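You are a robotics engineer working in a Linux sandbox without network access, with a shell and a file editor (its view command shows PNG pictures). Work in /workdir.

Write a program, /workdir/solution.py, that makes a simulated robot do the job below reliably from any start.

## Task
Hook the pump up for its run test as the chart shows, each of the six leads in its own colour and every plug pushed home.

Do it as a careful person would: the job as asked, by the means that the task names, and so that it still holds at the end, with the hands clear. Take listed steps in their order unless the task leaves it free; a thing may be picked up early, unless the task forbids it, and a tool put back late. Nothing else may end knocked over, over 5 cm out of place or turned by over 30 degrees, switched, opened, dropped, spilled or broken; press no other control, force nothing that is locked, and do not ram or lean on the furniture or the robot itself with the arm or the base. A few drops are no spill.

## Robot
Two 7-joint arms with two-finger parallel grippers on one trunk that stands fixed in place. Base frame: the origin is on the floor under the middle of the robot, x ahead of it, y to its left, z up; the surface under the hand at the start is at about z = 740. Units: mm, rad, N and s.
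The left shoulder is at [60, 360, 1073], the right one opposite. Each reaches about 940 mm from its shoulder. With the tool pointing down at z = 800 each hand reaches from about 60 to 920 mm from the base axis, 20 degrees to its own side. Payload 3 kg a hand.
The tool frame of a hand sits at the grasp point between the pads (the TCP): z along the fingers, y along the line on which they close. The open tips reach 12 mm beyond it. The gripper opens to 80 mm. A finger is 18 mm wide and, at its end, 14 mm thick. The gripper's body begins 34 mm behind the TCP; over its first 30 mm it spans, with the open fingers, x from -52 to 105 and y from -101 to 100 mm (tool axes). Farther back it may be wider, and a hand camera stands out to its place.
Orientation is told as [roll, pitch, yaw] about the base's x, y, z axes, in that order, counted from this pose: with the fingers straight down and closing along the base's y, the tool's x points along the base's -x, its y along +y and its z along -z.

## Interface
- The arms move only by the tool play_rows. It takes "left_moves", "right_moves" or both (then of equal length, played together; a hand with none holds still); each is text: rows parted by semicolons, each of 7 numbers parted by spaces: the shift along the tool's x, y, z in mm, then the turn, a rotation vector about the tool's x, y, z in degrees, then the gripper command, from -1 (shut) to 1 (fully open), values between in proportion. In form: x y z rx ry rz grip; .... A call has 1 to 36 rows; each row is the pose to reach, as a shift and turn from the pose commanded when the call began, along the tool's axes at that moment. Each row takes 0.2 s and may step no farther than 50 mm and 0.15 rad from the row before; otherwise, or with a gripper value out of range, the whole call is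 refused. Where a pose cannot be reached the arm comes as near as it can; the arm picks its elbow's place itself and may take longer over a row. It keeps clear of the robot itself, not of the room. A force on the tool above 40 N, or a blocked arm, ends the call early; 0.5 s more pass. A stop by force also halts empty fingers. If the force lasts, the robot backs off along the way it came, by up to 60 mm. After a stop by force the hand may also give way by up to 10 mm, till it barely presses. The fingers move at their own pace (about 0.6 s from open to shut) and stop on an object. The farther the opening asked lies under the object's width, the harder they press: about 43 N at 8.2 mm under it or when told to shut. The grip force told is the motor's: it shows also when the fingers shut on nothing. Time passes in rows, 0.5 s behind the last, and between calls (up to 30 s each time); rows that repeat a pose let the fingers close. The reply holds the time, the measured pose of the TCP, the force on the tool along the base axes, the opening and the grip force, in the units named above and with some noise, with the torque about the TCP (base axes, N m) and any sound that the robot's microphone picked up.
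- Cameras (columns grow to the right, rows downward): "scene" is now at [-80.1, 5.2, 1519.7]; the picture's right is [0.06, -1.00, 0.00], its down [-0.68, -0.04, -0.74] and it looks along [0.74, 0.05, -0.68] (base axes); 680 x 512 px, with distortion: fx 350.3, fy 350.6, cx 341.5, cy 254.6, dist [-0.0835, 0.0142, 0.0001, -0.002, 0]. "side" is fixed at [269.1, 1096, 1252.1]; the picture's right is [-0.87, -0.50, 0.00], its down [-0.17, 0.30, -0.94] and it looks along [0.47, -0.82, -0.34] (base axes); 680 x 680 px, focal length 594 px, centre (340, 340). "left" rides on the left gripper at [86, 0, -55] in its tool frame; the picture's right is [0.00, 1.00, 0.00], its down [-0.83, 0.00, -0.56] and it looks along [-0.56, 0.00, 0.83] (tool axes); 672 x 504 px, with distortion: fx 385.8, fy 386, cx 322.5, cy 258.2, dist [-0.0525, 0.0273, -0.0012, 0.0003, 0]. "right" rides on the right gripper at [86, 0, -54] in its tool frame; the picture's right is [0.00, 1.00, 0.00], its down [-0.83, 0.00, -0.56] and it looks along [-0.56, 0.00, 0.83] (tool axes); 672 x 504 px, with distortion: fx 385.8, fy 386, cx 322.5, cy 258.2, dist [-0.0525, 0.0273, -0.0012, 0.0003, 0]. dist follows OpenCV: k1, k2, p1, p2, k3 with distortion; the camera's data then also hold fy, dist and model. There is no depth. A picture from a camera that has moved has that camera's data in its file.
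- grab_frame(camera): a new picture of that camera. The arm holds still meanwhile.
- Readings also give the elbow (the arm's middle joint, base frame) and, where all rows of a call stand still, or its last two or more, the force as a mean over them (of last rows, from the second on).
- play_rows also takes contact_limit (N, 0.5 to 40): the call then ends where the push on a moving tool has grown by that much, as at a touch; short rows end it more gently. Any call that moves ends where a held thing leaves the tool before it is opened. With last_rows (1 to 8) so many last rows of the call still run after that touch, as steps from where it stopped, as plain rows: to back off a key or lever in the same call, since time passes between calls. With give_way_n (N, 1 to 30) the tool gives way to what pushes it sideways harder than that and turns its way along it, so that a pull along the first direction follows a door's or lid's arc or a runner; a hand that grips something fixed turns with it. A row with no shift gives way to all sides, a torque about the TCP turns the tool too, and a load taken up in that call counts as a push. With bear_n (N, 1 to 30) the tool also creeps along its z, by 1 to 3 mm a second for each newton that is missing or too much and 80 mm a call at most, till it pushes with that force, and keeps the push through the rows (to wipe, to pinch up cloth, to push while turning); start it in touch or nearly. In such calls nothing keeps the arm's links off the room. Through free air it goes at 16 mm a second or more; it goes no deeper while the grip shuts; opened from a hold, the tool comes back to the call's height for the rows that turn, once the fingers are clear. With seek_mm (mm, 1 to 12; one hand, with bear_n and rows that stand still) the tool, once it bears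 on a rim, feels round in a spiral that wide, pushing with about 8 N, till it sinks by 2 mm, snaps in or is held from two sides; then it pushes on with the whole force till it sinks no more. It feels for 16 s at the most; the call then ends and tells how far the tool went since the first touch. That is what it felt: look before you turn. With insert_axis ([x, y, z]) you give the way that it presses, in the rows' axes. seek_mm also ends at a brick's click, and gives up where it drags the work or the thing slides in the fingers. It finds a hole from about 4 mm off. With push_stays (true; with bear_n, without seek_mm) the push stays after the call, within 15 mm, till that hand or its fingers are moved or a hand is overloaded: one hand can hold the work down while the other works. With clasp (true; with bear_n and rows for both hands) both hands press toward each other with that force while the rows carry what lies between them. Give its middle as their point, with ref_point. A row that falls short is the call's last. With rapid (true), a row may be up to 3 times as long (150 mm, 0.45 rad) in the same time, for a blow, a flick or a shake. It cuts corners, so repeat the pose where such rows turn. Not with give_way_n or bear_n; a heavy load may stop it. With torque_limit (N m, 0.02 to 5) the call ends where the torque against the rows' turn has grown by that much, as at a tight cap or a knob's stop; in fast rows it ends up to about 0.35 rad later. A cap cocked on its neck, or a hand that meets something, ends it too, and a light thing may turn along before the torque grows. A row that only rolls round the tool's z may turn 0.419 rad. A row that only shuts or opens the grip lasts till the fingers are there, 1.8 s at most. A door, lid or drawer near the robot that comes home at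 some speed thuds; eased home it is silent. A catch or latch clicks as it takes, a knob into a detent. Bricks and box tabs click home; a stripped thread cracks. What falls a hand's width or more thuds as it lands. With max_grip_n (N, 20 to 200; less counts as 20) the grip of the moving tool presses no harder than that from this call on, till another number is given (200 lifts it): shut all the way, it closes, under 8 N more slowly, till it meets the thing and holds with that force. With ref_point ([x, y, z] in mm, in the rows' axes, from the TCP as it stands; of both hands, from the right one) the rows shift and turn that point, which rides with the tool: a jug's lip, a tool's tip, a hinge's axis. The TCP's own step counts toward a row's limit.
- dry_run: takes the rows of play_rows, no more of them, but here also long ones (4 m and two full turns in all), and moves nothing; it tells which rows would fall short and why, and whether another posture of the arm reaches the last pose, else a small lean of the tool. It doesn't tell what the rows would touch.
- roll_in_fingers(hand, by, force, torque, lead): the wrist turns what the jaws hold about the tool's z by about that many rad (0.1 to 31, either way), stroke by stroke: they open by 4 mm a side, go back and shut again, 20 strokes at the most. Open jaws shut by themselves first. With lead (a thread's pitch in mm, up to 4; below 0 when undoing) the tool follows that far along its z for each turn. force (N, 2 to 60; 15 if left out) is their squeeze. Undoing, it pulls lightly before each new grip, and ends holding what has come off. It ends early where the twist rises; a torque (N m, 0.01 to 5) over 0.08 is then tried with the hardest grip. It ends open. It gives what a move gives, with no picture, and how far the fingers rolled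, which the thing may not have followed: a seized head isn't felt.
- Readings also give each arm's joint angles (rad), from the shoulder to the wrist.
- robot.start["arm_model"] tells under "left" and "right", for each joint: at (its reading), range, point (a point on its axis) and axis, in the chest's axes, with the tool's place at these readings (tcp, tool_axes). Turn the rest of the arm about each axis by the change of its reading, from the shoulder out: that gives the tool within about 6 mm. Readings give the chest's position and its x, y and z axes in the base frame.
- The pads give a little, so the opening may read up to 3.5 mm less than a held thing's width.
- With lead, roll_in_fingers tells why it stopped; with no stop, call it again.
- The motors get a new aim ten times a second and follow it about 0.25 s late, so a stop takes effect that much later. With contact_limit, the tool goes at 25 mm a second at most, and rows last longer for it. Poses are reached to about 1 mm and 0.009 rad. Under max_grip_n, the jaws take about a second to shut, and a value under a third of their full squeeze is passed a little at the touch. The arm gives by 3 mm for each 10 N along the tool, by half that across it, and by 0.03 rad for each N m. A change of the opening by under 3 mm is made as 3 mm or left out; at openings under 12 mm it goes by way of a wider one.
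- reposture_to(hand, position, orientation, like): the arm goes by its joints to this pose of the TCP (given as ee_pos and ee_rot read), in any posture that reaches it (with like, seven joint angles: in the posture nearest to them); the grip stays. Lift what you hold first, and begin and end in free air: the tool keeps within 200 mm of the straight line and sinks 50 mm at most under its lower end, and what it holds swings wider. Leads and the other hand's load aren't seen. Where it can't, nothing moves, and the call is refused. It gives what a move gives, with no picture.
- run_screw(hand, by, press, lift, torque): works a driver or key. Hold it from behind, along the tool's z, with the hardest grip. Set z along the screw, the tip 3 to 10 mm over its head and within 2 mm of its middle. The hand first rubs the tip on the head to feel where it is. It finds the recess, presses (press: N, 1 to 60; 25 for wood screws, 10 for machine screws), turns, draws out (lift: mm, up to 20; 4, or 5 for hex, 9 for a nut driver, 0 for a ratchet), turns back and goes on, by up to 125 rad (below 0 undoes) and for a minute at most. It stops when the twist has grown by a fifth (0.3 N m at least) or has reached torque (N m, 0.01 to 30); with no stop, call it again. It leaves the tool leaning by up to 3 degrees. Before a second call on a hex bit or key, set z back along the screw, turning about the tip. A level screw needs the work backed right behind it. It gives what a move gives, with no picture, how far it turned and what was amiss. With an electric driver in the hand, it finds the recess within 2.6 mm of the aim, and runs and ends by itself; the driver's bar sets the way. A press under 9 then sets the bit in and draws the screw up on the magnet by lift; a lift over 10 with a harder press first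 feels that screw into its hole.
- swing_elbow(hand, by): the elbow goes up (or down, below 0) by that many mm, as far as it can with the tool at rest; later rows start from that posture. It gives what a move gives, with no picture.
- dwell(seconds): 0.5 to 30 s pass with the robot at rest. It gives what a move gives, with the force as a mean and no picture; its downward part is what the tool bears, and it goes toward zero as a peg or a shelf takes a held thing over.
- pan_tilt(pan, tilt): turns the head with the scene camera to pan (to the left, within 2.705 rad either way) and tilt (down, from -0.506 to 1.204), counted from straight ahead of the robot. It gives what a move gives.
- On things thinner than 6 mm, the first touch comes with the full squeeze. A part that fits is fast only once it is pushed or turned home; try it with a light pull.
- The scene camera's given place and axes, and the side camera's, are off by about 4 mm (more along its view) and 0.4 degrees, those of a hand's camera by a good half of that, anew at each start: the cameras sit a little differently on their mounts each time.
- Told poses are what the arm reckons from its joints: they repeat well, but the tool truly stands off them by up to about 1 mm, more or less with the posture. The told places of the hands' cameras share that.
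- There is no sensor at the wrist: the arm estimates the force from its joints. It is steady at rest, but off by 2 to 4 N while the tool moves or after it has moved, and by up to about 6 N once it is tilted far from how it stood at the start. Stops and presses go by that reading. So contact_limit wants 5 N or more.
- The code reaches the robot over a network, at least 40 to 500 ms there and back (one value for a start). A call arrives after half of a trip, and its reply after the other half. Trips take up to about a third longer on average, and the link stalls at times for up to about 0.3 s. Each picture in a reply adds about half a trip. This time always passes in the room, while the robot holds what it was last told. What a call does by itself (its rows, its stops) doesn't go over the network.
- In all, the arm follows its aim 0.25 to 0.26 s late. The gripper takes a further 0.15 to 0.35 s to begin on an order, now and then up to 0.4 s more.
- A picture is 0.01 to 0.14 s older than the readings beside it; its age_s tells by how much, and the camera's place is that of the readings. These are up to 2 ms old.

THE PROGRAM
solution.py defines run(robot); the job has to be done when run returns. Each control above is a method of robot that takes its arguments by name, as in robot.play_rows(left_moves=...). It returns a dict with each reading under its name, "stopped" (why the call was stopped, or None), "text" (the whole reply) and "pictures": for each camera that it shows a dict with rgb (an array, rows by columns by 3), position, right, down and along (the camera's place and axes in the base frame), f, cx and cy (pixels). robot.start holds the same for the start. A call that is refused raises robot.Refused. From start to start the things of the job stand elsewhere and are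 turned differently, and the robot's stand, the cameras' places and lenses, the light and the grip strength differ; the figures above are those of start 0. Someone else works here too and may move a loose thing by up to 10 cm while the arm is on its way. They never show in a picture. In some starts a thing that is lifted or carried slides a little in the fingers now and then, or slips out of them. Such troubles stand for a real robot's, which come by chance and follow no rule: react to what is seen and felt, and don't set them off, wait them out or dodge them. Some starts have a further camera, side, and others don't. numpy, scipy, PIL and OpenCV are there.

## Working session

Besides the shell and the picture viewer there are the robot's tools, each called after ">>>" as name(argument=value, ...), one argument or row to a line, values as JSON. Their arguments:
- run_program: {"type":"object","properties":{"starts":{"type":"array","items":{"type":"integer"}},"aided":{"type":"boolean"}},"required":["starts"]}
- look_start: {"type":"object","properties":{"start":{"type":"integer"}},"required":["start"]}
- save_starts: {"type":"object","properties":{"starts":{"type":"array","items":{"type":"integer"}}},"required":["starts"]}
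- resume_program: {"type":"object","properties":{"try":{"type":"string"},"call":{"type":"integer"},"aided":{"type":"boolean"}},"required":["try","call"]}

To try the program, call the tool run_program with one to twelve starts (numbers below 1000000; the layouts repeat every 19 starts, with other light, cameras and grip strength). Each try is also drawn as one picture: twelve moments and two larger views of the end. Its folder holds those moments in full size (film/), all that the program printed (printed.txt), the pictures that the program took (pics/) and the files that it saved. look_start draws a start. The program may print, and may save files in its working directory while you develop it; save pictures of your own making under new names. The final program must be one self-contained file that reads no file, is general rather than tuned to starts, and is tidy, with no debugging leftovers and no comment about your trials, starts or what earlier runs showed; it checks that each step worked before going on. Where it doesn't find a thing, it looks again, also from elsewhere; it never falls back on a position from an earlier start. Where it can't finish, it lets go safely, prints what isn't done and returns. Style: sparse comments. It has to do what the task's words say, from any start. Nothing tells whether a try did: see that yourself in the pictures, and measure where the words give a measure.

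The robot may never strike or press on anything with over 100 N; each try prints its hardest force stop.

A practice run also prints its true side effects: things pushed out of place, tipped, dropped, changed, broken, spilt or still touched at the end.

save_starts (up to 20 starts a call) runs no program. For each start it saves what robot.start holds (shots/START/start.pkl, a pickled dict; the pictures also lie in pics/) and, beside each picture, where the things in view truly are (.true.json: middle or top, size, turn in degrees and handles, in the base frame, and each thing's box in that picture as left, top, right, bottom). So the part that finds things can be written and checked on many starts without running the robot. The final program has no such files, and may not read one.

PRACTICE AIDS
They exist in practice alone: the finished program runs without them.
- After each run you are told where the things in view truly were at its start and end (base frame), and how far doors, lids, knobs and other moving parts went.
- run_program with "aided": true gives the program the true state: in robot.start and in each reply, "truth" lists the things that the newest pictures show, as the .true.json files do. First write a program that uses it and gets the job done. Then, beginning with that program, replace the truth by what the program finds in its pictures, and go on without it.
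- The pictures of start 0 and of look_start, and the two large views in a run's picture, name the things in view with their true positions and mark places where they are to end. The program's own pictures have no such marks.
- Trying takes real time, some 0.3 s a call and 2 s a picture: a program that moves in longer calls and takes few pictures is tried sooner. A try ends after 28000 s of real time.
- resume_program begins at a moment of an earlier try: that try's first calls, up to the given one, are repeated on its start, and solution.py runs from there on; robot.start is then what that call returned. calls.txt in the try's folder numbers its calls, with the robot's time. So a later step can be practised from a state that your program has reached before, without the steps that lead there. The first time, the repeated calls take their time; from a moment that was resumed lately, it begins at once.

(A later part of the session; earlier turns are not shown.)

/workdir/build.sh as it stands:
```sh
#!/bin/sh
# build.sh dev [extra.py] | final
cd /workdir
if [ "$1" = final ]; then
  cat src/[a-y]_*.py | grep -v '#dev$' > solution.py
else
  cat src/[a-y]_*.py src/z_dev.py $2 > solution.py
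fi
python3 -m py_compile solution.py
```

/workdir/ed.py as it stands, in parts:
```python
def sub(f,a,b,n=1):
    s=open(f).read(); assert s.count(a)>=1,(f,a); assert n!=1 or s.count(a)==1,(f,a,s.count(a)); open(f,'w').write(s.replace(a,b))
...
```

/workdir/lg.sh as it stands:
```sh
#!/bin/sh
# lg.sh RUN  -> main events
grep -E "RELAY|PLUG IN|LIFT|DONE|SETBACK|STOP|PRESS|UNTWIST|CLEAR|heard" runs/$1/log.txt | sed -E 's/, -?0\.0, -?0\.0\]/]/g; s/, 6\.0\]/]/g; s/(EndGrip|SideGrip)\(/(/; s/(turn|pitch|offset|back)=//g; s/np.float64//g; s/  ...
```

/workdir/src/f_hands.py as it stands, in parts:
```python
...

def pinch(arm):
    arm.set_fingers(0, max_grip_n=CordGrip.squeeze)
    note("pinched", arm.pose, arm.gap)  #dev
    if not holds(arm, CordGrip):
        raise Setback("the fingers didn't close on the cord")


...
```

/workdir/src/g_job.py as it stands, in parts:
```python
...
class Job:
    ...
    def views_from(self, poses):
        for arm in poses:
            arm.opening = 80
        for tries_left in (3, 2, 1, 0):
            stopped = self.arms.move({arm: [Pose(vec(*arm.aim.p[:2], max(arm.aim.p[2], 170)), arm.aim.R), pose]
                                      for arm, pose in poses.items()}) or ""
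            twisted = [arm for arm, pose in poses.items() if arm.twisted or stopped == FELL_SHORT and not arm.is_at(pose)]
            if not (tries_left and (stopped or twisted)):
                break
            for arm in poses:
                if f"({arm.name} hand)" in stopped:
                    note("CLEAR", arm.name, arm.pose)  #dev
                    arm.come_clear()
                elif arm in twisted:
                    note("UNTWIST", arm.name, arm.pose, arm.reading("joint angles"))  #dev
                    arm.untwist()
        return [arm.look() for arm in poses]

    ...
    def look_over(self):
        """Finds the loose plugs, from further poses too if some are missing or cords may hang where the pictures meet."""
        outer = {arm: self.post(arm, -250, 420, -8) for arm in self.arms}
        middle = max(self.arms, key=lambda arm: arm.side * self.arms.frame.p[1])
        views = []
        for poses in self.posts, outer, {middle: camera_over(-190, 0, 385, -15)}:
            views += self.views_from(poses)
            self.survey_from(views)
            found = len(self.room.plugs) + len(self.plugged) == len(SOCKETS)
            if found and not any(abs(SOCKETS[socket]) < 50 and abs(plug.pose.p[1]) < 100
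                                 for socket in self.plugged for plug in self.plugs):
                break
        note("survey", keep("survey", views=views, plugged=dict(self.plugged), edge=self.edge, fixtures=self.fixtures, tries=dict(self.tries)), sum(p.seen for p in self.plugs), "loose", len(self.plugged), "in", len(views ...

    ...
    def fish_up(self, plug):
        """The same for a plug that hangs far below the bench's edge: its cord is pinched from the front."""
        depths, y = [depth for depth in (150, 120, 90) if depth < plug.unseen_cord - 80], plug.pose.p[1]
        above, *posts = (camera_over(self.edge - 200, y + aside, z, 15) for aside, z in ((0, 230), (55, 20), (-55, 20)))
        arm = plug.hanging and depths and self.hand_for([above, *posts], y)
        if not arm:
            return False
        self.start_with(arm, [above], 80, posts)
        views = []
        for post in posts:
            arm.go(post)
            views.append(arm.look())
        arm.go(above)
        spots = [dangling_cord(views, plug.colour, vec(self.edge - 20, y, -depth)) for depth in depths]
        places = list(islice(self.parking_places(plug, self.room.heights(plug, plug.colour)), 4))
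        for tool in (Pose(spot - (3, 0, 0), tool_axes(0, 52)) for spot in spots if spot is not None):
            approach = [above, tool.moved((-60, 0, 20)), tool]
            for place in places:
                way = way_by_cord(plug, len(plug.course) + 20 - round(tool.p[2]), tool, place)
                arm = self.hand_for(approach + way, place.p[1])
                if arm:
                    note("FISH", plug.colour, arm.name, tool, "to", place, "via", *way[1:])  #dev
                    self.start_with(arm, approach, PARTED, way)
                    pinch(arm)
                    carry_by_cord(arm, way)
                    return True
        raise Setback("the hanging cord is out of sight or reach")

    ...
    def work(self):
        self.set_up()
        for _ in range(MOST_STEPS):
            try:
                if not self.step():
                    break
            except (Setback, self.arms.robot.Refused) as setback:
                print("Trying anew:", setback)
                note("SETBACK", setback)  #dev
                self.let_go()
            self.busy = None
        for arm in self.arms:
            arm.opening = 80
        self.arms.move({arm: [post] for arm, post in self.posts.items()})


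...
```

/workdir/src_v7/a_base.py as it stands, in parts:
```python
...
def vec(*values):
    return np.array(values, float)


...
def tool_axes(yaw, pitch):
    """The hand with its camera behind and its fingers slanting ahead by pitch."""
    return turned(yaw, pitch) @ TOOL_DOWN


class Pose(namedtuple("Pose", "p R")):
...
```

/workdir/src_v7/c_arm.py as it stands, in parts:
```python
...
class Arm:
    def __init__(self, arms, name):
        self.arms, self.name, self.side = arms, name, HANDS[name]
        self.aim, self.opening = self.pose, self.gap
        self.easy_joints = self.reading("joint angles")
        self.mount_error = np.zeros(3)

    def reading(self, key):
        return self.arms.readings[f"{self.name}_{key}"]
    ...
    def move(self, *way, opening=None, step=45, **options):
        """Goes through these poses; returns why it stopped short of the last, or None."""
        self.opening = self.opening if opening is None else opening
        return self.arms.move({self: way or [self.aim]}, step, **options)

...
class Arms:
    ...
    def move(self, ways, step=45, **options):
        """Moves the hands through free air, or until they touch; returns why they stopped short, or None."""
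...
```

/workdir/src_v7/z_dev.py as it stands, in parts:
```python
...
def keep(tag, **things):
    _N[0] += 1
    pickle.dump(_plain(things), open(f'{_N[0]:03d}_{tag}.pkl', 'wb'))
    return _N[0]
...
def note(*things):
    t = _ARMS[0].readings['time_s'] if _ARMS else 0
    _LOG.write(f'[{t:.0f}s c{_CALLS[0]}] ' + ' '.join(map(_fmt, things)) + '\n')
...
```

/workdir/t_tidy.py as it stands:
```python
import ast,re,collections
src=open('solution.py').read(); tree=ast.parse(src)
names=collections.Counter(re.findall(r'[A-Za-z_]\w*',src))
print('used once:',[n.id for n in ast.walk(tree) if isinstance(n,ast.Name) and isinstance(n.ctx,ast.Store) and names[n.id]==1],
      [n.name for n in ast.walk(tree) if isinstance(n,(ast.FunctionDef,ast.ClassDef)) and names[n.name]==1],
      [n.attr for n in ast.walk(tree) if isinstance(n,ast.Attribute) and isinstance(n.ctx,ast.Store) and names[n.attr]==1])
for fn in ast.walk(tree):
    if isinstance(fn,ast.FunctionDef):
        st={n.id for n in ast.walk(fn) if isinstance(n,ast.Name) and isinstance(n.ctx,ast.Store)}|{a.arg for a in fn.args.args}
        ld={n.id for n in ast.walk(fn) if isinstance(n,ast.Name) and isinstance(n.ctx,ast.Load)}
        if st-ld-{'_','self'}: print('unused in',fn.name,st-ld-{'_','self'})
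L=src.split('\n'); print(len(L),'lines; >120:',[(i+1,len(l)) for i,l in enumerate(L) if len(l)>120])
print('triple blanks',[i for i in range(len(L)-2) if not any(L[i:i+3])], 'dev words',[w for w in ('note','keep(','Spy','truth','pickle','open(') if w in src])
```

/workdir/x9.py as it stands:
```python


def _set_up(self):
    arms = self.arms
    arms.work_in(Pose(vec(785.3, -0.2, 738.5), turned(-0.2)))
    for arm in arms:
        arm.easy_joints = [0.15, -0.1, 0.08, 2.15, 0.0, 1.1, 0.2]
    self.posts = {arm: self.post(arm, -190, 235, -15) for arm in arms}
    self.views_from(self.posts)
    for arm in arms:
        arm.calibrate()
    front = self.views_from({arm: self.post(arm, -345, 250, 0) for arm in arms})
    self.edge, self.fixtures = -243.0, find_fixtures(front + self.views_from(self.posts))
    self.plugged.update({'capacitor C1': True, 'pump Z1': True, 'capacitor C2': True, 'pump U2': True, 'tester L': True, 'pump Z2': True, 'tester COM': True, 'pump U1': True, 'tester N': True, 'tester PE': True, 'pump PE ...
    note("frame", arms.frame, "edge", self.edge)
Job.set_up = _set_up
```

```bash
cd /workdir; cat ed.py; python3 - <<'E'
from ed import *
sub(C,"""        self.mount_error = np.zeros(3)
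""","""        self.mount_error = np.zeros(3)
        self.wary = False  # it has had a cord between its fingers, which may still cling there
""")
sub(F,"""def pinch(arm):
""","""def pinch(arm):
    arm.wary = True
""")
sub(G,"""        for tries_left in (3, 2, 1, 0):
            stopped = self.arms.move({arm: [Pose(vec(*arm.aim.p[:2], max(arm.aim.p[2], 170)), arm.aim.R), pose]
                                      for arm, pose in poses.items()}) or ""
""","""        care = {"contact_limit": 14} if any(arm.wary for arm in poses) else {}
        for tries_left in (3, 2, 1, 0):
            stopped = self.arms.move({arm: [Pose(vec(*arm.aim.p[:2], max(arm.aim.p[2], 170)), arm.aim.R), pose]
                                      for arm, pose in poses.items()}, **care) or ""
""")
sub(G,"""        note("survey", keep(""","""        for arm in self.arms:
            arm.wary = False
        note("survey", keep(""")
sub(G,"Pose(spot - (3, 0, 0), tool_axes(0, 52))","Pose(spot - (6, 0, 0), tool_axes(0, 52))")
E
./build.sh dev x9.py; grep -h "as much as was asked" -r runs/02[5-6]*/printed.txt | head -3 | cut -c1-250
```

```text
def sub(f,a,b,n=1):
    s=open(f).read(); assert s.count(a)>=1,(f,a); assert n!=1 or s.count(a)==1,(f,a,s.count(a)); open(f,'w').write(s.replace(a,b))
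def between(f,start,end,new):
    s=open(f).read(); a=s.index(start); b=s.index(end,a); open(f,'w').write(s[:a]+new+s[b:])
A,B,C,D,E,F,G=('src/'+n+'.py' for n in 'a_base b_fit c_arm d_bench e_grips f_hands g_job'.split())
Trying anew: stopped in row 6 (left hand): the force on the tool changed by as much as was asked; the commanded pose now lies on the row's line, as far along as the tool got
```

```bash
cd /workdir; cat src/d_bench.py
```

```text
# ---------------------------------------------------------------- the bench from above (rig frame, 1 mm cells)

MAP_FROM, MAP_SHAPE, MAP_Z = vec(-330, -640), (420, 1280), 4.0
CELLS = np.dstack([*(np.indices(MAP_SHAPE) + MAP_FROM[:, None, None]), np.full(MAP_SHAPE, MAP_Z)])
HUES = {"red": (1.8, 0.48, 0.43), "blue": (0.49, 0.92, 1.67), "green": (0.48, 1.35, 0.7), "yellow": (2, 1.6, 0.53)}
LAID_LENGTH = CORD_LENGTH - 25  # of a cord that hangs from a socket, as seen from above
RIG_PARTS = [cuboid((0, BOX_DEPTH), (a, b), (0, h)) for a, b, h in BOXES] + [cuboid((4, BOX_DEPTH), (-312, 312), (0, 20))]


class Plug:
    """A loose plug: where it lies or its cord is lost from sight, where it belongs and how its cord runs."""

    def __init__(self, colour, pose, seen=True, unseen_cord=0, hanging=False):
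        self.colour, self.pose, self.seen, self.unseen_cord, self.hanging = colour, pose, seen, unseen_cord, hanging
        self.socket = self.twin = self.other_end = self.anchored = self.course = None
        self.arm = self.grip = self.crowded = None

    @property
    def boot(self):
        return self.pose.at((BOOT_END, 0, 0))

    @property
    def near_boxes(self):
        """Whether it must be moved before leads hang over it."""
        return self.seen and self.pose.p[0] > -107 and self.grip is None

    def foreseen(self):
        """Roughly where the moved part of its cord will lie once it is plugged in, and how far that drags its twin."""
        start, end = self.other_end * (1, 1, 0), vec(-38, SOCKETS[self.socket], 0)
        leaving = -FORWARD if self.anchored else unit(self.boot * (1, 1, 0) - start)
        t = np.linspace(0, 1, 30)[:, None]
        for share in range(0, 460, 10):
            kept = 0 if self.anchored else share
            first = start + kept * leaving
            swing = 20 + (share if self.anchored else 0.5 * min(np.linalg.norm(end - first), 250))
            course = first + (end - first) * t * t * (3 - 2 * t) + 3 * swing * t * (1 - t) * ((1 - t) * leaving - t * FORWARD)
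            excess = kept + np.linalg.norm(np.diff(course, axis=0), axis=1).sum() - LAID_LENGTH
            if excess > 0:
                break
        return course, excess * leaving * (share == 0 and not self.anchored)


def exposure(places):
    """How surely other leads, once plugged in, would hem in a plug that lies here: from 0 to 2."""
    x, y = places[..., 0], np.abs(places[..., 1])
    return (1 - ramp(y, 150, 320)) * (0.6 + 0.4 * ramp(x, -215, -190)) + ramp(x, -165, -100) * (1 - ramp(y, 320, 380))


def cell_of(points):
    cells = np.rint(np.asarray(points)[..., :2] - MAP_FROM).astype(int)
    return np.clip(cells[..., 0], 0, MAP_SHAPE[0] - 1), np.clip(cells[..., 1], 0, MAP_SHAPE[1] - 1)


def paint(layer, points, value):
    corners = np.clip(np.rint(points[:, :2] - MAP_FROM), -5000, 5000).astype(np.int32)[:, ::-1]
    cv2.fillConvexPoly(layer, cv2.convexHull(corners), value)


def grown(layer, radius):
    return cv2.dilate(layer, disc(2 * radius + 1))


def ramp(values, low, high):
    return np.clip((values - low) / (high - low), 0, 1)


def crisp(response, least):
    """1 inside things that give this response, 0 on their blurred fringe and elsewhere."""
    peak = grown(np.maximum(response, 1e-3), 4)
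    return ramp(response / peak, 0.45, 0.7) * ramp(response, least, least + 0.12)


def seen_behind(view, points):
    """Where on the map this picture shows points that stand above it."""
    return view.eye + (points - view.eye) * (view.eye[2] - MAP_Z) / np.maximum(view.eye[2] - points[:, 2:], 1)


def from_above(view, things):
    """The picture's log colours on the map's cells, and the cells that these things leave in sight."""
    uv = view.project(CELLS)
    hidden = np.zeros(MAP_SHAPE, np.uint8)
    for part in things + [view.tool.at(part) for part in finger_parts(view.gap)]:
        paint(hidden, seen_behind(view, part), 1)
    colours = np.log(sample(cv2.GaussianBlur(view.rgb, (0, 0), 0.6), uv) + 10)
    return colours, view.shows(uv) & (grown(hidden, 1) == 0)


def find_front_edge(views):
    """The x of the bench's front edge, from its brown facing; None where it doesn't show."""
    profiles = []
    for view in views:
        colours, seen = from_above(view, [])
        brown = np.ma.array(colours[..., 0] - colours[..., 2], mask=~seen)[:200, 240:-240]
        profiles.append(np.ma.median(brown[:-5] - brown[5:], axis=1).filled(0))
    drop = ndimage.uniform_filter1d(np.mean(profiles, 0), 3)
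    return MAP_FROM[0] + np.argmax(drop) + 4 if drop.max() > 0.1 else None


def find_fixtures(views):
    """Cells beside the boxes that show something large, such as the chart."""
    found = np.zeros(MAP_SHAPE, np.uint8)
    for view in views:
        colours, seen = from_above(view, RIG_PARTS)
        tint = colours - np.median(colours[seen & (CELLS[..., 0] > -220)], axis=0)
        odd = seen & (tint.mean(2) + 2 * np.ptp(tint, axis=2) > 0.4) & (CELLS[..., 0] > -150) & (np.abs(CELLS[..., 1]) > 296)
        odd = cv2.morphologyEx(odd.astype(np.uint8), cv2.MORPH_OPEN, disc(7))
        found |= cv2.morphologyEx(cv2.morphologyEx(odd, cv2.MORPH_CLOSE, disc(13)), cv2.MORPH_OPEN, disc(27))
    count, labels, stats, _ = cv2.connectedComponentsWithStats(grown(found, 12))
    fixtures = np.zeros(MAP_SHAPE, np.uint8)
    for k in range(1, count):
        if stats[k, cv2.CC_STAT_AREA] > 5000:
            outline = CELLS[(labels == k) & (found > 0)]
            paint(fixtures, np.vstack([outline, outline + (400, 0, 0)]), 1)
    return grown(fixtures, 3) > 0


class Survey:
    """What lies where on the bench: a score for each colour in each cell, and the loose plugs."""

    def __init__(self, views, fixtures, edge, plugged):
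        self.edge, self.plugged, self.on_bench = edge, plugged, CELLS[..., 0] > edge + 3
        self.lenient = len(views) > 2
        standing = [mouth_of(socket) + cuboid((-44, 0), (-9, 9), (-8, 8)) for socket in plugged]
        tint, nearest = np.zeros((*MAP_SHAPE, 3), np.float32), np.full(MAP_SHAPE, np.inf)
        self.views, self.source = views, np.zeros(MAP_SHAPE, int)
        for k, view in enumerate(views):
            colours, seen = from_above(view, RIG_PARTS + standing)
            seen &= ~fixtures & (CELLS[..., 0] > edge - 18)
            if not seen.any():
                continue
            distance = np.where(seen, np.linalg.norm(CELLS - view.eye, axis=2), np.inf)
            better = distance < nearest
            tint[better] = (colours - self.background(colours, seen))[better]
            nearest[better], self.source[better] = distance[better], k
        self.seen = np.isfinite(nearest)
        light = tint.mean(2)
        hues = np.log(list(HUES.values()))
        along = (tint - light[..., None]) @ unit(hues - hues.mean(1, keepdims=True)).T.astype(np.float32)
        grey = 1 - ramp(along.max(2), 0.15, 0.35)
        self.scores = {name: crisp(along[..., k], 0.2) * (along.argmax(2) == k) for k, name in enumerate(HUES)}
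        self.scores["white"] = crisp(light, 0.2) * grey
        self.scores["black"] = crisp(-light, 0.35) * grey
        self.dim = ramp(-light, 0.08, 0.28) * grey
        self.brass = (crisp(along[..., 3], 0.15) * (along[..., 3] > 0.8 * along.max(2))).astype(np.float32)

    @staticmethod
    def background(colours, seen):
        coarse, known = colours[2::5, 2::5], seen[2::5, 2::5]
        coarse = np.where(known[..., None], coarse, np.median(colours[seen], axis=0))
        smooth = cv2.medianBlur((coarse * 45).astype(np.uint8), 13).astype(np.float32) / 45
        return cv2.resize(cv2.GaussianBlur(smooth, (0, 0), 1.5), MAP_SHAPE[::-1])

    def view_of(self, place):
        return self.views[self.source[cell_of(place)]]

    def likeness(self, colour, places, yaws, lenient):
        """How much like a plug of this colour each place and heading looks; if lenient, other cords may cross it."""
        own = self.scores[colour]
        body, pin_weight = (self.dim, 1.0) if colour == "black" else (own, 0.5)
        brass, c, s = self.brass, np.cos(yaws), np.sin(yaws)
        if lenient:
            others = grown(np.max([score for name, score in self.scores.items() if name != colour], 0), 1)
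            body, brass = np.maximum(body, 0.6 * others), np.maximum(brass, 0.35 * others)

        def mean(layer, xs, ys):
            x, y = (grid.reshape(-1, 1) for grid in np.meshgrid(xs, ys))
            offsets = np.stack([x * c - y * s, x * s + y * c], -1)
            return layer[cell_of(places[:, None, None, :2] + offsets)].mean(1)

        along = range(-12, 13, 3)
        filled = np.minimum(mean(body, along, (-4.5, -2.5)), mean(body, along, (2.5, 4.5)))
        pin = mean(brass, range(18, 29, 2), (-1, 0, 1)) - mean(self.brass, (35, 39), (-1, 1))
        spill = mean(own, (-10, 0, 10), (-11, 11)) + mean(own, (19, 23, 27), (-6, 6)) + mean(own, (-19, -25), (-7, 7))
        tail = mean(self.dim, (-17, -19), (-1, 1)) + mean(own, (-26, -29, -32), (-1, 0, 1))
        return (1.5 - pin_weight) * filled + pin_weight * pin + 0.25 * (tail - spill)

    def candidates(self, colour, lenient, known):
        """Plugs of this colour apart from the known ones, the most likely first."""
        body = self.dim if colour == "black" else self.scores[colour]
        likely = cv2.filter2D(body.astype(np.float32), -1, disc(11) / disc(11).sum()) > (0.52 if lenient else 0.6)
        if colour == "black":
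            likely &= (cv2.dilate(self.brass, np.ones((41, 41))) > 0.8) & (CELLS[..., 0] < -8 * lenient)
        places, yaws = CELLS[::2, ::2][likely[::2, ::2]][:3000], np.radians(np.arange(0, 360, 6))
        poses = [plug.pose for plug in known]
        for _ in range(5):
            for pose in poses:
                near = np.abs(pose.local(places))
                places = places[(near[:, 0] > 24) | (near[:, 1] > 9)]
            likeness = self.likeness(colour, places, yaws, lenient) if len(places) else np.zeros(1)
            self.notes.append((colour, round(float(likeness.max()), 2), lenient))  #dev
            if likeness.max() < (1.0 if lenient else 1.1):
                return
            at, yaw = np.unravel_index(likeness.argmax(), likeness.shape)
            poses = [Pose(vec(*places[at, :2], BODY_FLAT), turned(np.degrees(yaws[yaw])))]
            spread = vec(3, 2, 0.01, 0.01, 0.01, 5)
            fitted, share = align([self.view_of(poses[0].p)], plug_outline(colour), poses[0], spread, (4, 2.5, 2))
            self.notes.append((colour, "share", round(share, 2)))  #dev
            if share > (0.58 if lenient else 1.65 - likeness.max()):
                yield Plug(colour, fitted if share > 0.4 else poses[0])

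    def find_plugs(self, colour, count):
        if colour == "black":
            _, labels, stats, _ = cv2.connectedComponentsWithStats((self.brass > 0.5).astype(np.uint8))
            self.brass[grown((stats[:, 2:4].max(1) > 30)[labels].astype(np.uint8) * (labels > 0), 1) > 0] = 0
        plugs = []
        for lenient in (False, True)[:1 + self.lenient]:
            for plug in islice(self.candidates(colour, lenient, plugs), count - len(plugs)):
                plugs.append(plug)
                paint(self.brass, plug.pose.at(cuboid((-16, 33), (-7, 7), (0,))), 0)
                paint(self.scores["yellow"], plug.pose.at(cuboid((16, 33), (-4, 4), (0,))), 0)
        return plugs

    def trace(self, colour, start, end=None):
        """The cord's course, a point each mm, from near start to near end or to as far as it shows."""
        own = ((self.scores[colour] > 0.4) & self.on_bench)[::2, ::2]
        passable = (grown(own.astype(np.uint8), 7) > 0) | (np.abs(CELLS[::2, ::2, 0] - self.edge) < 3)
        points, on_cord = CELLS[::2, ::2][passable], own[passable]
        if not on_cord.any():
            return np.zeros((0, 3))
        pairs = KDTree(points).query_pairs(4.6, output_type="ndarray")
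        length = np.linalg.norm(points[pairs[:, 0]] - points[pairs[:, 1]], axis=1)
        cost = length * np.where(on_cord[pairs].all(1), 1, 6)
        graph = sparse.coo_matrix((cost, pairs.T), shape=(len(points),) * 2)

        def nearest(place, among):
            return np.argmin(np.where(among, np.linalg.norm(points[:, :2] - place[:2], axis=1), np.inf))

        distance, before = dijkstra(graph, directed=False, indices=nearest(start, on_cord), return_predecessors=True)
        reached, shown = np.flatnonzero(before >= 0), np.zeros(len(points))
        for k in reached[np.argsort(distance[reached])]:
            shown[k] = shown[before[k]] + np.linalg.norm(points[k] - points[before[k]]) * (1 if on_cord[k] else -0.3)
        course = [np.argmax(shown) if end is None else nearest(end, on_cord & np.isfinite(distance))]
        while before[course[-1]] >= 0:
            course.append(before[course[-1]])
        course = ndimage.gaussian_filter1d(points[course[::-1]], 1.5, axis=0, mode="nearest")
        along = np.append(0, np.cumsum(np.linalg.norm(np.diff(course, axis=0), axis=1)))
        return np.stack([np.interp(np.arange(along[-1] + 1), along, values) for values in course.T], 1)

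    def lost_end(self, colour, start):
        """Stands for a plug that doesn't show: where its cord, followed from start, is lost from sight."""
        course = self.trace(colour, start)
        if len(course) < 60:
            return []
        ahead, hanging = unit(course[-1] - course[-12]), course[-1, 0] < self.edge + 15
        pose = Pose(course[-1] - BOOT_END * ahead, turned(heading(ahead)))
        return [Plug(colour, pose, False, np.clip(CORD_LENGTH - len(course), 0, 330 if hanging else 100), hanging)]

    def loose_plugs(self):
        free = {colour: [socket for socket in CHART[colour] if socket not in self.plugged] for colour in COLOURS}
        found = {colour: self.find_plugs(colour, len(free[colour])) for colour in COLOURS}
        return [plug for colour in COLOURS for plug in self.lead_ends(colour, found[colour], free[colour])]

    def lead_ends(self, colour, plugs, free):
        """Completes a lead's plugs, and gives them its free sockets from left to right."""
        ends = [mouth_of(socket) + (-40, 0, 0) for socket in CHART[colour] if socket in self.plugged]
        ends += [plug.boot for plug in plugs]
        if len(plugs) < len(free):
            ends = ends or list(self.trace(colour, vec(-120, 0, 0))[-1:])
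            plugs += self.lost_end(colour, ends[0]) if ends else []
        plugs.sort(key=lambda plug: -plug.pose.p[1])
        for plug, socket in zip(plugs, free):
            plug.socket, plug.anchored = socket, len(free) == 1
            plug.twin = next((other for other in plugs if other is not plug), None)
            plug.other_end = plug.twin.boot if plug.twin else ends[0]
            plug.course = self.trace(colour, plug.other_end, plug.boot)
        return plugs

    def burden(self, plug):
        """How much the loose leads that lie over its cord would be disturbed if this plug were lifted."""
        cells, load = cell_of(plug.course), 0
        for colour, score in self.scores.items():
            if colour != plug.colour:
                hidden = (score[cells] > 0.5) & (self.scores[plug.colour][cells] < 0.3)
                loose = sum(socket not in self.plugged for socket in CHART[colour])
                if hidden.sum() > 3:
                    load += (0.3 + 0.35 * loose) * np.flatnonzero(hidden)[-1] / CORD_LENGTH
        return load

    notes = []  #dev
```

>>> resume_program(
  try="021_start10",
  call=459,
)

```text
start 10: the program ran to its end; ended at 873 s after 90 calls; force stops 0; side effects: none; picture: runs/031_start10/film.png
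truly, at the start (base frame, mm): red test lead middle [744.0, -126.0, 743.0]; red test plug middle [774.0, 152.0, 746.0], turned -6.0 degrees; red test plug middle [714.0, -404.0, 746.0], turned 174.0 degrees; blue test lead middle [740.0, -43.0, 746.0]; blue test plug middle [736.0, 235.0, 746.0], turned -173.0 degrees; blue test plug middle [738.0, -321.0, 746.0], turned 7.0 degrees; green test lead middle [593.0, 83.0, 743.0]; green test plug middle [580.0, 362.0, 746.0], turned 3.0 degrees; green test plug middle [608.0, -196.0, 746.0], turned -177.0 degrees; yellow test lead middle [576.0, -53.0, 743.0]; yellow test plug middle [540.0, 221.0, 746.0], turned 22.0 degrees; yellow test plug middle [576.0, -332.0, 746.0], turned 179.0 degrees; white test lead middle [718.0, 91.0, 743.0]; white test plug middle [685.0, 369.0, 746.0], turned 9.0 degrees; white test plug middle [733.0, -187.0, 747.0], turned 178.0 degrees; black test lead middle [627.0, -103.0, 743.0]
truly, at the end (base frame, mm): red test lead middle [679.0, 10.0, 757.0]; red test plug middle [774.0, 190.0, 782.0], turned -91.0 degrees; red test plug middle [774.0, -114.0, 782.0], turned -89.0 degrees; blue test lead middle [651.0, 2.0, 758.0]; blue test plug middle [774.0, 152.0, 782.0], turned -90.0 degrees; blue test plug middle [774.0, -152.0, 782.0], turned 91.0 degrees; green test lead middle [674.0, -61.0, 765.0]; green test plug middle [774.0, 114.0, 782.0], turned -90.0 degrees; green test plug middle [774.0, -266.0, 782.0], turned 37.0 degrees; yellow test lead middle [651.0, 144.0, 762.0]; yellow test plug middle [774.0, 266.0, 782.0], turned 41.0 degrees; yellow test plug middle [774.0, 19.0, 782.0], turned -90.0 degrees; white test lead middle [659.0, -46.0, 760.0]; white test plug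 middle [774.0, -19.0, 782.0], turned -90.0 degrees; white test plug middle [774.0, -190.0, 782.0], turned -90.0 degrees; black test lead middle [706.0, -1.0, 764.0]
All six leads are plugged home.
```

```bash
cd /workdir; ./lg.sh 031_start10 200; . ./fn.sh; f 031_start10 735 830 200 | grep -v dry; cat src/e_grips.py
```

```text
[699s c1] UNTWIST right [-121.6, -233.4, 276.0][179.9, 14.8, -179.7] [1.093, 0.819, -1.241, 1.566, 0.724, 1.587, -0.234]
[809s c51] PLUG IN yellow tester AUX left [-194.2, 312.8][99.7] (0, 33, 11) 
[848s c70] DONE tester AUX True
[741s c31] dangling 2 [-268.0, 13.7, -150.0] 0.83
[741s c31] dangling 3 [-268.0, 13.7, -120.0] 0.91
[741s c31] dangling 4 [-266.0, 14.7, -90.0] 1.00
[741s c40] FISH yellow left [-274.0, 13.7, -120.0][180.0, -52.0, 180.0] to [-191.0, 324.0, 6.0][84.0] via [-302.0, 2.9, 52.0][180.0, -52.0, 180.0] [-302.0, 2.9, 238.0][180.0, -52.0, 180.0] [-172.1, 27
[751s c43] pinched [-273.6, 13.4, -119.5][-179.4, -51.8, -179.7] 2.90
[809s c51] PLUG IN yellow tester AUX left [-194.2, 312.8, 6.0][99.7] SideGrip(0, 33, 11) 
[816s c54] close 6 [-193.7, 310.6, 8.7][99.6, 0.3, 1.7] 0.88 [-2.3, -0.1, 2.7]
[821s c56] touch 1.94 [-191.9, 299.7, 14.9][-80.4, -33.0, 180.0]
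[822s c57] took SideGrip(0, 33, 11) rest 1.94 z 1.94 gap 12.50 
[828s c59] mouth [-0.0, 0.7, 1.5] 1.00 F [2.1, -0.5, -0.9]
[828s c59] held 7 [-89.1, 208.2, 54.5][0.4, -0.0, -9.7] 0.62 gap 12.20 
# ---------------------------------------------------------------- where a hand has room

SIDE_OPENING, END_OPENING, PARTED = 20.0, 37.0, 50.0
END_REACH = PAD_TIP + BOOT_RADIUS - 0.2
CLEAR, ON_A_CORD, THROUGH_CORDS = 1.5, 4.6, 8.2  # how deep a hand may reach into the map of heights
ALOFT = 8.0  # there, the height of cords that hang in the air or lie over a plug


def grid(x, y, z):
    return cuboid(np.atleast_1d(x), np.atleast_1d(y), np.atleast_1d(z))


def fingertip_points(opening):
    """The fingertips' lower surface and the space between them, in tool axes."""
    across = np.linspace(-1, 1, round(opening / 2 + FINGER_THICK)) * (opening / 2 + FINGER_THICK)
    return np.vstack([grid((9, 7, 4, 0, -4, -9), across, PAD_TIP), grid((9, -9), across, (8, 3, -4))])


def hand_points(opening):
    """The rest of the hand's lower surface: finger roots, body, rear block, camera and wrist."""
    roots = [grid((-11, 11), side * (opening / 2 + out), z) for side in (1, -1) for out, z in ((20, -14), (27, -25))]
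    body = grid((-19, 19), np.linspace(-104, 104, 30), (-37, -65))
    block = [grid(x, (-16, 0, 16), z) for x, z in ((-30, -45.5), (-38, -45.5), (-46, -45.5), (-53, -45.5), (-53, -84))]
    camera = [grid(x, np.linspace(-15, 15, 5), z) for x, z in ((74, -62), (83, -56), (92.5, -50), (99, -58), (110, -72))]
    wrist = [ring(z, radius, 24)[:, ::-1] for z, radius in ((-115, 86), (-150, 86), (-200, 60), (-260, 60))]
    return np.vstack([*roots, body, *block, *camera, *wrist])


def tip_height(pitch):
    """How high the TCP is when the fingertips stand on the bench."""
    return PAD_HALF * np.sin(np.radians(pitch)) + PAD_TIP * np.cos(np.radians(pitch))


class SideGrip(namedtuple("SideGrip", "turn pitch back")):
    """Along the plug, on the sides of its body, back mm behind its middle."""
    opening, squeeze, gaps, overtravel = SIDE_OPENING, 200, (9.5, 14.5), 4

    def fitted_to(self, plug):
        """More upright for a plug whose tail is propped up."""
        tilt = np.degrees(np.arcsin(plug.R[2, 0]))
        return self._replace(pitch=max(self.pitch + tilt, 0)) if tilt < -9 and self.turn == 0 else self

    def on(self, plug):
        x, y, z = plug.at((-self.back, 0, 0))
        raised = z - BODY_FLAT if z > 14 else 0
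        return Pose(vec(x, y, tip_height(self.pitch) + raised), tool_axes(heading(plug.R[:, 0]) + self.turn, self.pitch))

    def shifts_up(self, plug):
        """The way that draws the plug back from under whatever may lie on its nose, and lifts it."""
        back = -(PIN_TIP - 6 + self.back) * toward(heading(plug.R[:, 0]))
        back[0] = min(back[0], max(-130 - plug.p[0], 0))
        return [share * back + height * UP for share, height in ((0.2, 8), (0.6, 11), (1, 14), (1, 55))]


class SkewGrip(SideGrip):
    """Askew on the sides of its body: the closing fingers turn the plug into line."""

    @property
    def opening(self):
        return SIDE_OPENING + 2 + 0.3 * abs(self.turn)


class CordGrip(SideGrip):
    """On the cord, just behind the plug."""
    opening, squeeze, gaps = 17.0, 25, (0.8, 5)


class EndGrip(namedtuple("EndGrip", "turn pitch offset")):
    """Across the plug, on the ends of its body above pin and boot: works close to the boxes."""
    opening, squeeze, gaps, overtravel = END_OPENING, 25, (24, 31), 3

    def fitted_to(self, plug):
        return self

    def on(self, plug):
        R = tool_axes(heading(plug.R[:, 0]) + self.turn, self.pitch)
        return Pose(plug.p - R @ vec(self.offset, 0, END_REACH), R)

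    def shifts_up(self, plug):
        return [vec(-3, 0, 14), vec(-12, 0, 60)]


# Grips to plug in with. The tester is tall enough to meet the hand's rear block, unless the hand leans back further.
PLUGGING_GRIPS = [SideGrip(0, 29, 8), SideGrip(0, 26, 8)]
TESTER_GRIPS = [SideGrip(0, 33, 11), SideGrip(0, 30, 8), SideGrip(0, 27, 10)]

# Grips that only carry.
END_GRIPS = [EndGrip(side * 90 + skew, pitch, offset) for skew in (0, -6, 6, -12, 12)
             for pitch, offset in ((30, 4), (31, 0), (34, -3), (35.3, -5)) for side in (1, -1)]
TOP_GRIPS = [SideGrip(turn, pitch, back) for back in (0, -7, 7, -13, 13) for pitch in (0, 22) for turn in (0, 180)]
SKEW_GRIPS = [SkewGrip(side * skew, 31, back) for skew in (10, 18, 25, 31) for back in (3, 9) for side in (1, -1)]
CORD_GRIPS = [CordGrip(turn, pitch, 33) for pitch in (0, 22) for turn in (0, 180)]


def square(grip):
    return grip._replace(turn=90 * round(grip.turn / 90))


def footprint(pose, margin=0.0):
    return pose.at(grid((BOOT_END - margin, PIN_TIP + margin), (-BODY_RADIUS - margin, BODY_RADIUS + margin), 0))


class Room:
    """The heights of what stands and lies on the bench."""

    def __init__(self, survey, plugs, plugged, fixtures):
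        self.survey, self.plugs = survey, plugs
        tall = np.where(fixtures, 300, 0).astype(np.float32)
        for part in RIG_PARTS[::-1]:
            paint(tall, part, part[:, 2].max())
        for socket in plugged:
            paint(tall, mouth_of(socket) + grid((-48, -1), (-8, 8), 0), SOCKET_Z + 7)
        self.tall = np.where(grown(tall, 1) > 0, grown(tall, 1) + 3, 0)
        self.cords = {colour: (score > 0.5) & survey.on_bench for colour, score in survey.scores.items()}
        beside_others = grown(np.any([self.cords[c] for c in COLOURS if c != "black"], 0).astype(np.uint8), 2)
        self.cords["black"] &= (beside_others == 0) & (grown(self.tall, 7) < 100)
        self.cord_heights = {colour: cells * np.float32(2 * CORD_RADIUS) for colour, cells in self.cords.items()}
        for socket in plugged:
            colour = COLOUR_OF[socket]
            hanging = self.cords[colour] & (np.linalg.norm(CELLS - mouth_of(socket), axis=2) < 135)
            self.cord_heights[colour][grown(hanging.astype(np.uint8), 1) > 0] = ALOFT

    def heights(self, without_plug=None, without_cord=None):
        low = np.max([heights for colour, heights in self.cord_heights.items() if colour != without_cord], 0)
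        if without_plug:
            own = np.zeros(MAP_SHAPE, np.uint8)
            paint(own, footprint(without_plug.pose, 4), 1)
            low[(own > 0) & (self.cords[without_plug.colour] | self.cords["black"])] = 0
            paint(low, footprint(without_plug.pose, 1.5), 0)
            for x in self.covered(without_plug):
                paint(low, without_plug.pose.at(grid((x - 4, x + 4), (-12, 12), 0)), ALOFT)
        for plug in self.plugs:
            if plug is not without_plug:
                paint(low, plug.pose.at(grid((BOOT_END, PIN_TIP), (-2, 2), 0)), 9)
                paint(low, plug.pose.at(grid((-BODY_HALF, BODY_HALF), (-6, 6), 0)), 2 * BODY_FLAT)
        return np.maximum(low, self.tall)

    @staticmethod
    def intrusion(heights, tool, opening):
        """How deep (mm) the hand in this pose reaches into things."""
        points = tool.at(np.vstack([fingertip_points(opening), hand_points(opening)]))
        under = heights[cell_of(points)]
        depth = np.sort(np.where(under > 0, under - points[:, 2], 0))
        return max(depth[-2], depth[-1] - 4, 0)

    def passable(self, rows):
        return all(self.intrusion(self.tall, row, END_OPENING) == 0 for row in rows)

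    def grips_for(self, pose, grips, heights, allowed=CLEAR):
        return [g for g in grips if self.intrusion(heights, g.on(pose), g.opening) < allowed]

    def fitting_grips(self, plug, grips):
        """Those of these grips that have room at this plug, each with whether cords lie in its way."""
        heights = self.heights(plug)
        depths = {grip: self.intrusion(heights, grip.on(plug.pose), grip.opening) for grip in grips}
        return sorted(((grip, bool(depth >= CLEAR)) for grip, depth in depths.items() if depth < ON_A_CORD), key=lambda pair: pair[1])

    def ends_crossed(self, plug):
        """Whether another lead's cord crosses the plug's boot or pin."""
        cells = cell_of(plug.pose.at(grid(np.r_[-26:-13, 14:25], (-7, 7), 0)))
        return any(cord[cells].sum() > 3 for colour, cord in self.cords.items() if colour not in (plug.colour, "black"))

    def pinches(self, plug, within):
        """Places along the plug's cord and hand poses that have room to pinch it there, from the plug back."""
        heights, course = self.heights(None, plug.colour), plug.course
        along = len(course) - 16
        while along > max(len(course) - within, 30):
            found = False
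            if course[along, 0] > self.survey.edge + 14 and self.cords[plug.colour][cell_of(course[along])]:
                yaw = heading(course[along + 7] - course[along - 7])
                for turn, pitch in ((0, 0), (180, 0), (0, 22), (180, 22), (30, 20), (-30, 20), (150, 20), (-150, 20)):
                    tool = Pose(vec(*course[along, :2], tip_height(pitch)), tool_axes(yaw + turn, pitch))
                    if self.intrusion(heights, tool, CordGrip.opening + 3) < CLEAR:
                        found = True
                        yield along, tool
            along -= 40 if found else 5

    def covered(self, plug):
        """The places along a plug's body over which another lead's cord lies."""
        view, scores, along = self.survey.view_of(plug.pose.p), self.survey.scores, np.arange(-12, 13)
        on_top, beside = (cell_of(seen_behind(view, plug.pose.at(grid(x, y, BODY_FLAT / 2))))
                          for x, y in ((along, (-2, 0, 2)), (np.arange(-26, 27), (-11, -9, 9, 11))))
        places = set()
        for score in scores.values():
            over = (score[on_top] > 0.5) & (scores[plug.colour][on_top] <= 0.5)
            if over.sum() > 6 and np.sum(score[beside] > 0.5) > 6:
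                places.update(along[over.reshape(-1, 3).any(1)])
        return places

    def harm(self, plug, course):
        """How many other plugs would be hemmed in by this one in its socket, with its cord on this course."""
        if plug.anchored:
            course = np.vstack([course, course * (0.7, 1, 1)])
        harm = 0
        for neighbour in self.plugs:
            if neighbour.colour != plug.colour:
                now, then = (np.linalg.norm((run - neighbour.pose.p)[:, :2], axis=1).min(initial=99)
                             for run in (plug.course, course))
                x, y, _ = neighbour.pose.at((-25, 0, 0))
                harm += max(ramp(now, 12, 55) - ramp(then, 12, 55), 0) + 0.4 * (x > -157 and abs(y - SOCKETS[plug.socket]) < 40)
        return harm

    def overlaying(self, plug, places, ahead):
        """A cost for each of these places and directions, by how near its cord would run to other leads' plugs."""
        bend = places - 110 * ahead
        trail = np.concatenate([np.linspace(places - 25 * ahead, bend, 10), np.linspace(bend, plug.other_end, 36)[:24]])
        cost = np.zeros(len(places))
        for neighbour in self.plugs:
            if neighbour.colour != plug.colour:
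                nearest = np.linalg.norm((trail - neighbour.pose.p)[..., :2], axis=2).min(0)
                cost += 0.03 * np.maximum(32 - nearest, 0) + 0.08 * np.maximum(18 - nearest, 0)
        return cost

    def crowding(self, heights, places, ahead):
        """A cost for each of these places and directions, by how near other things would be to a plug there."""
        to_cord, to_plug = (ndimage.distance_transform_edt(heights < level) for level in (1, 8))
        along = places[:, None] + np.arange(-24, 31, 6)[:, None] * ahead[:, None]
        return (0.11 * np.maximum(30 - to_cord[cell_of(along[:, :7])].min(1), 0)
                + 0.4 * np.maximum(30 - to_plug[cell_of(along)].min(1), 0) + 9 * ~self.survey.seen[cell_of(places)])
```

```bash
cd /workdir; cp -r src src_v8; cat build.sh; ./build.sh final; python3 t_tidy.py; awk 'length>120{print FILENAME":"FNR": "$0}' src/[a-y]_*.py | grep -v '#dev'
```

```text
#!/bin/sh
# build.sh dev [extra.py] | final
cd /workdir
if [ "$1" = final ]; then
  cat src/[a-y]_*.py | grep -v '#dev$' > solution.py
else
  cat src/[a-y]_*.py src/z_dev.py $2 > solution.py
fi
python3 -m py_compile solution.py
used once: [] ['__iter__'] []
unused in pad_outline {'pose'}
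unused in fitted_to {'plug'}
unused in shifts_up {'plug'}
1861 lines; >120: [(395, 134), (621, 122), (650, 126), (719, 125), (916, 121), (938, 121), (1048, 134), (1092, 128), (1120, 124), (1179, 126), (1267, 126), (1396, 122), (1413, 122), (1434, 122), (1613, 121)]
triple blanks [889] dev words []
src/b_fit.py:287:     guesses = [pose.moved((0, 0, rise)).nudged(vec(0, 0, 0, roll, 0, 0)) for rise in (0, 2.5, -2.5, 5, -5, 7.5) for roll in (0, 0.52)]
src/d_bench.py:7: RIG_PARTS = [cuboid((0, BOX_DEPTH), (a, b), (0, h)) for a, b, h in BOXES] + [cuboid((4, BOX_DEPTH), (-312, 312), (0, 20))]
src/d_bench.py:36:             course = first + (end - first) * t * t * (3 - 2 * t) + 3 * swing * t * (1 - t) * ((1 - t) * leaving - t * FORWARD)
src/d_bench.py:105:         odd = seen & (tint.mean(2) + 2 * np.ptp(tint, axis=2) > 0.4) & (CELLS[..., 0] > -150) & (np.abs(CELLS[..., 1]) > 296)
src/e_grips.py:24:     camera = [grid(x, np.linspace(-15, 15, 5), z) for x, z in ((74, -62), (83, -56), (92.5, -50), (99, -58), (110, -72))]
src/e_grips.py:46:         return Pose(vec(x, y, tip_height(self.pitch) + raised), tool_axes(heading(plug.R[:, 0]) + self.turn, self.pitch))
src/e_grips.py:156:         return sorted(((grip, bool(depth >= CLEAR)) for grip, depth in depths.items() if depth < ON_A_CORD), key=lambda pair: pair[1])
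src/e_grips.py:200:                 harm += max(ramp(now, 12, 55) - ramp(then, 12, 55), 0) + 0.4 * (x > -157 and abs(y - SOCKETS[plug.socket]) < 40)
src/f_hands.py:7: ROCKING = [(0, pitch, yaw) for pitch, yaw in ((2, 0), (3.5, 0), (0, 0), (-3.5, 0), (0, 0), (0, 2), (0, -2), (0, 0), (0, 0))]
src/f_hands.py:69:     ridges = [cv2.GaussianBlur(view.feature(colour), (0, 0), 2.5) - cv2.blur(view.feature(colour), (31, 5)) for view in views]
src/f_hands.py:159:     guesses = [Pose(mouth + (depth - PIN_TIP, 0, 0), turned(0, 0, roll)) for depth in (HOME_DEPTH, 11, 6) for roll in (0, 30)]
src/g_job.py:46:             twisted = [arm for arm, pose in poses.items() if arm.twisted or stopped == FELL_SHORT and not arm.is_at(pose)]
src/g_job.py:65:                 views = self.views_from({arm: camera_over(420, 230 * arm.side + shift, BENCH_Z + 370, 0) for arm in arms})
src/g_job.py:87:         """Finds the loose plugs, from further poses too if some are missing or cords may hang where the pictures meet."""
src/g_job.py:272:         """The plug's pose from close by. Glare may spoil that picture, so at each second miss it is felt for instead."""
```

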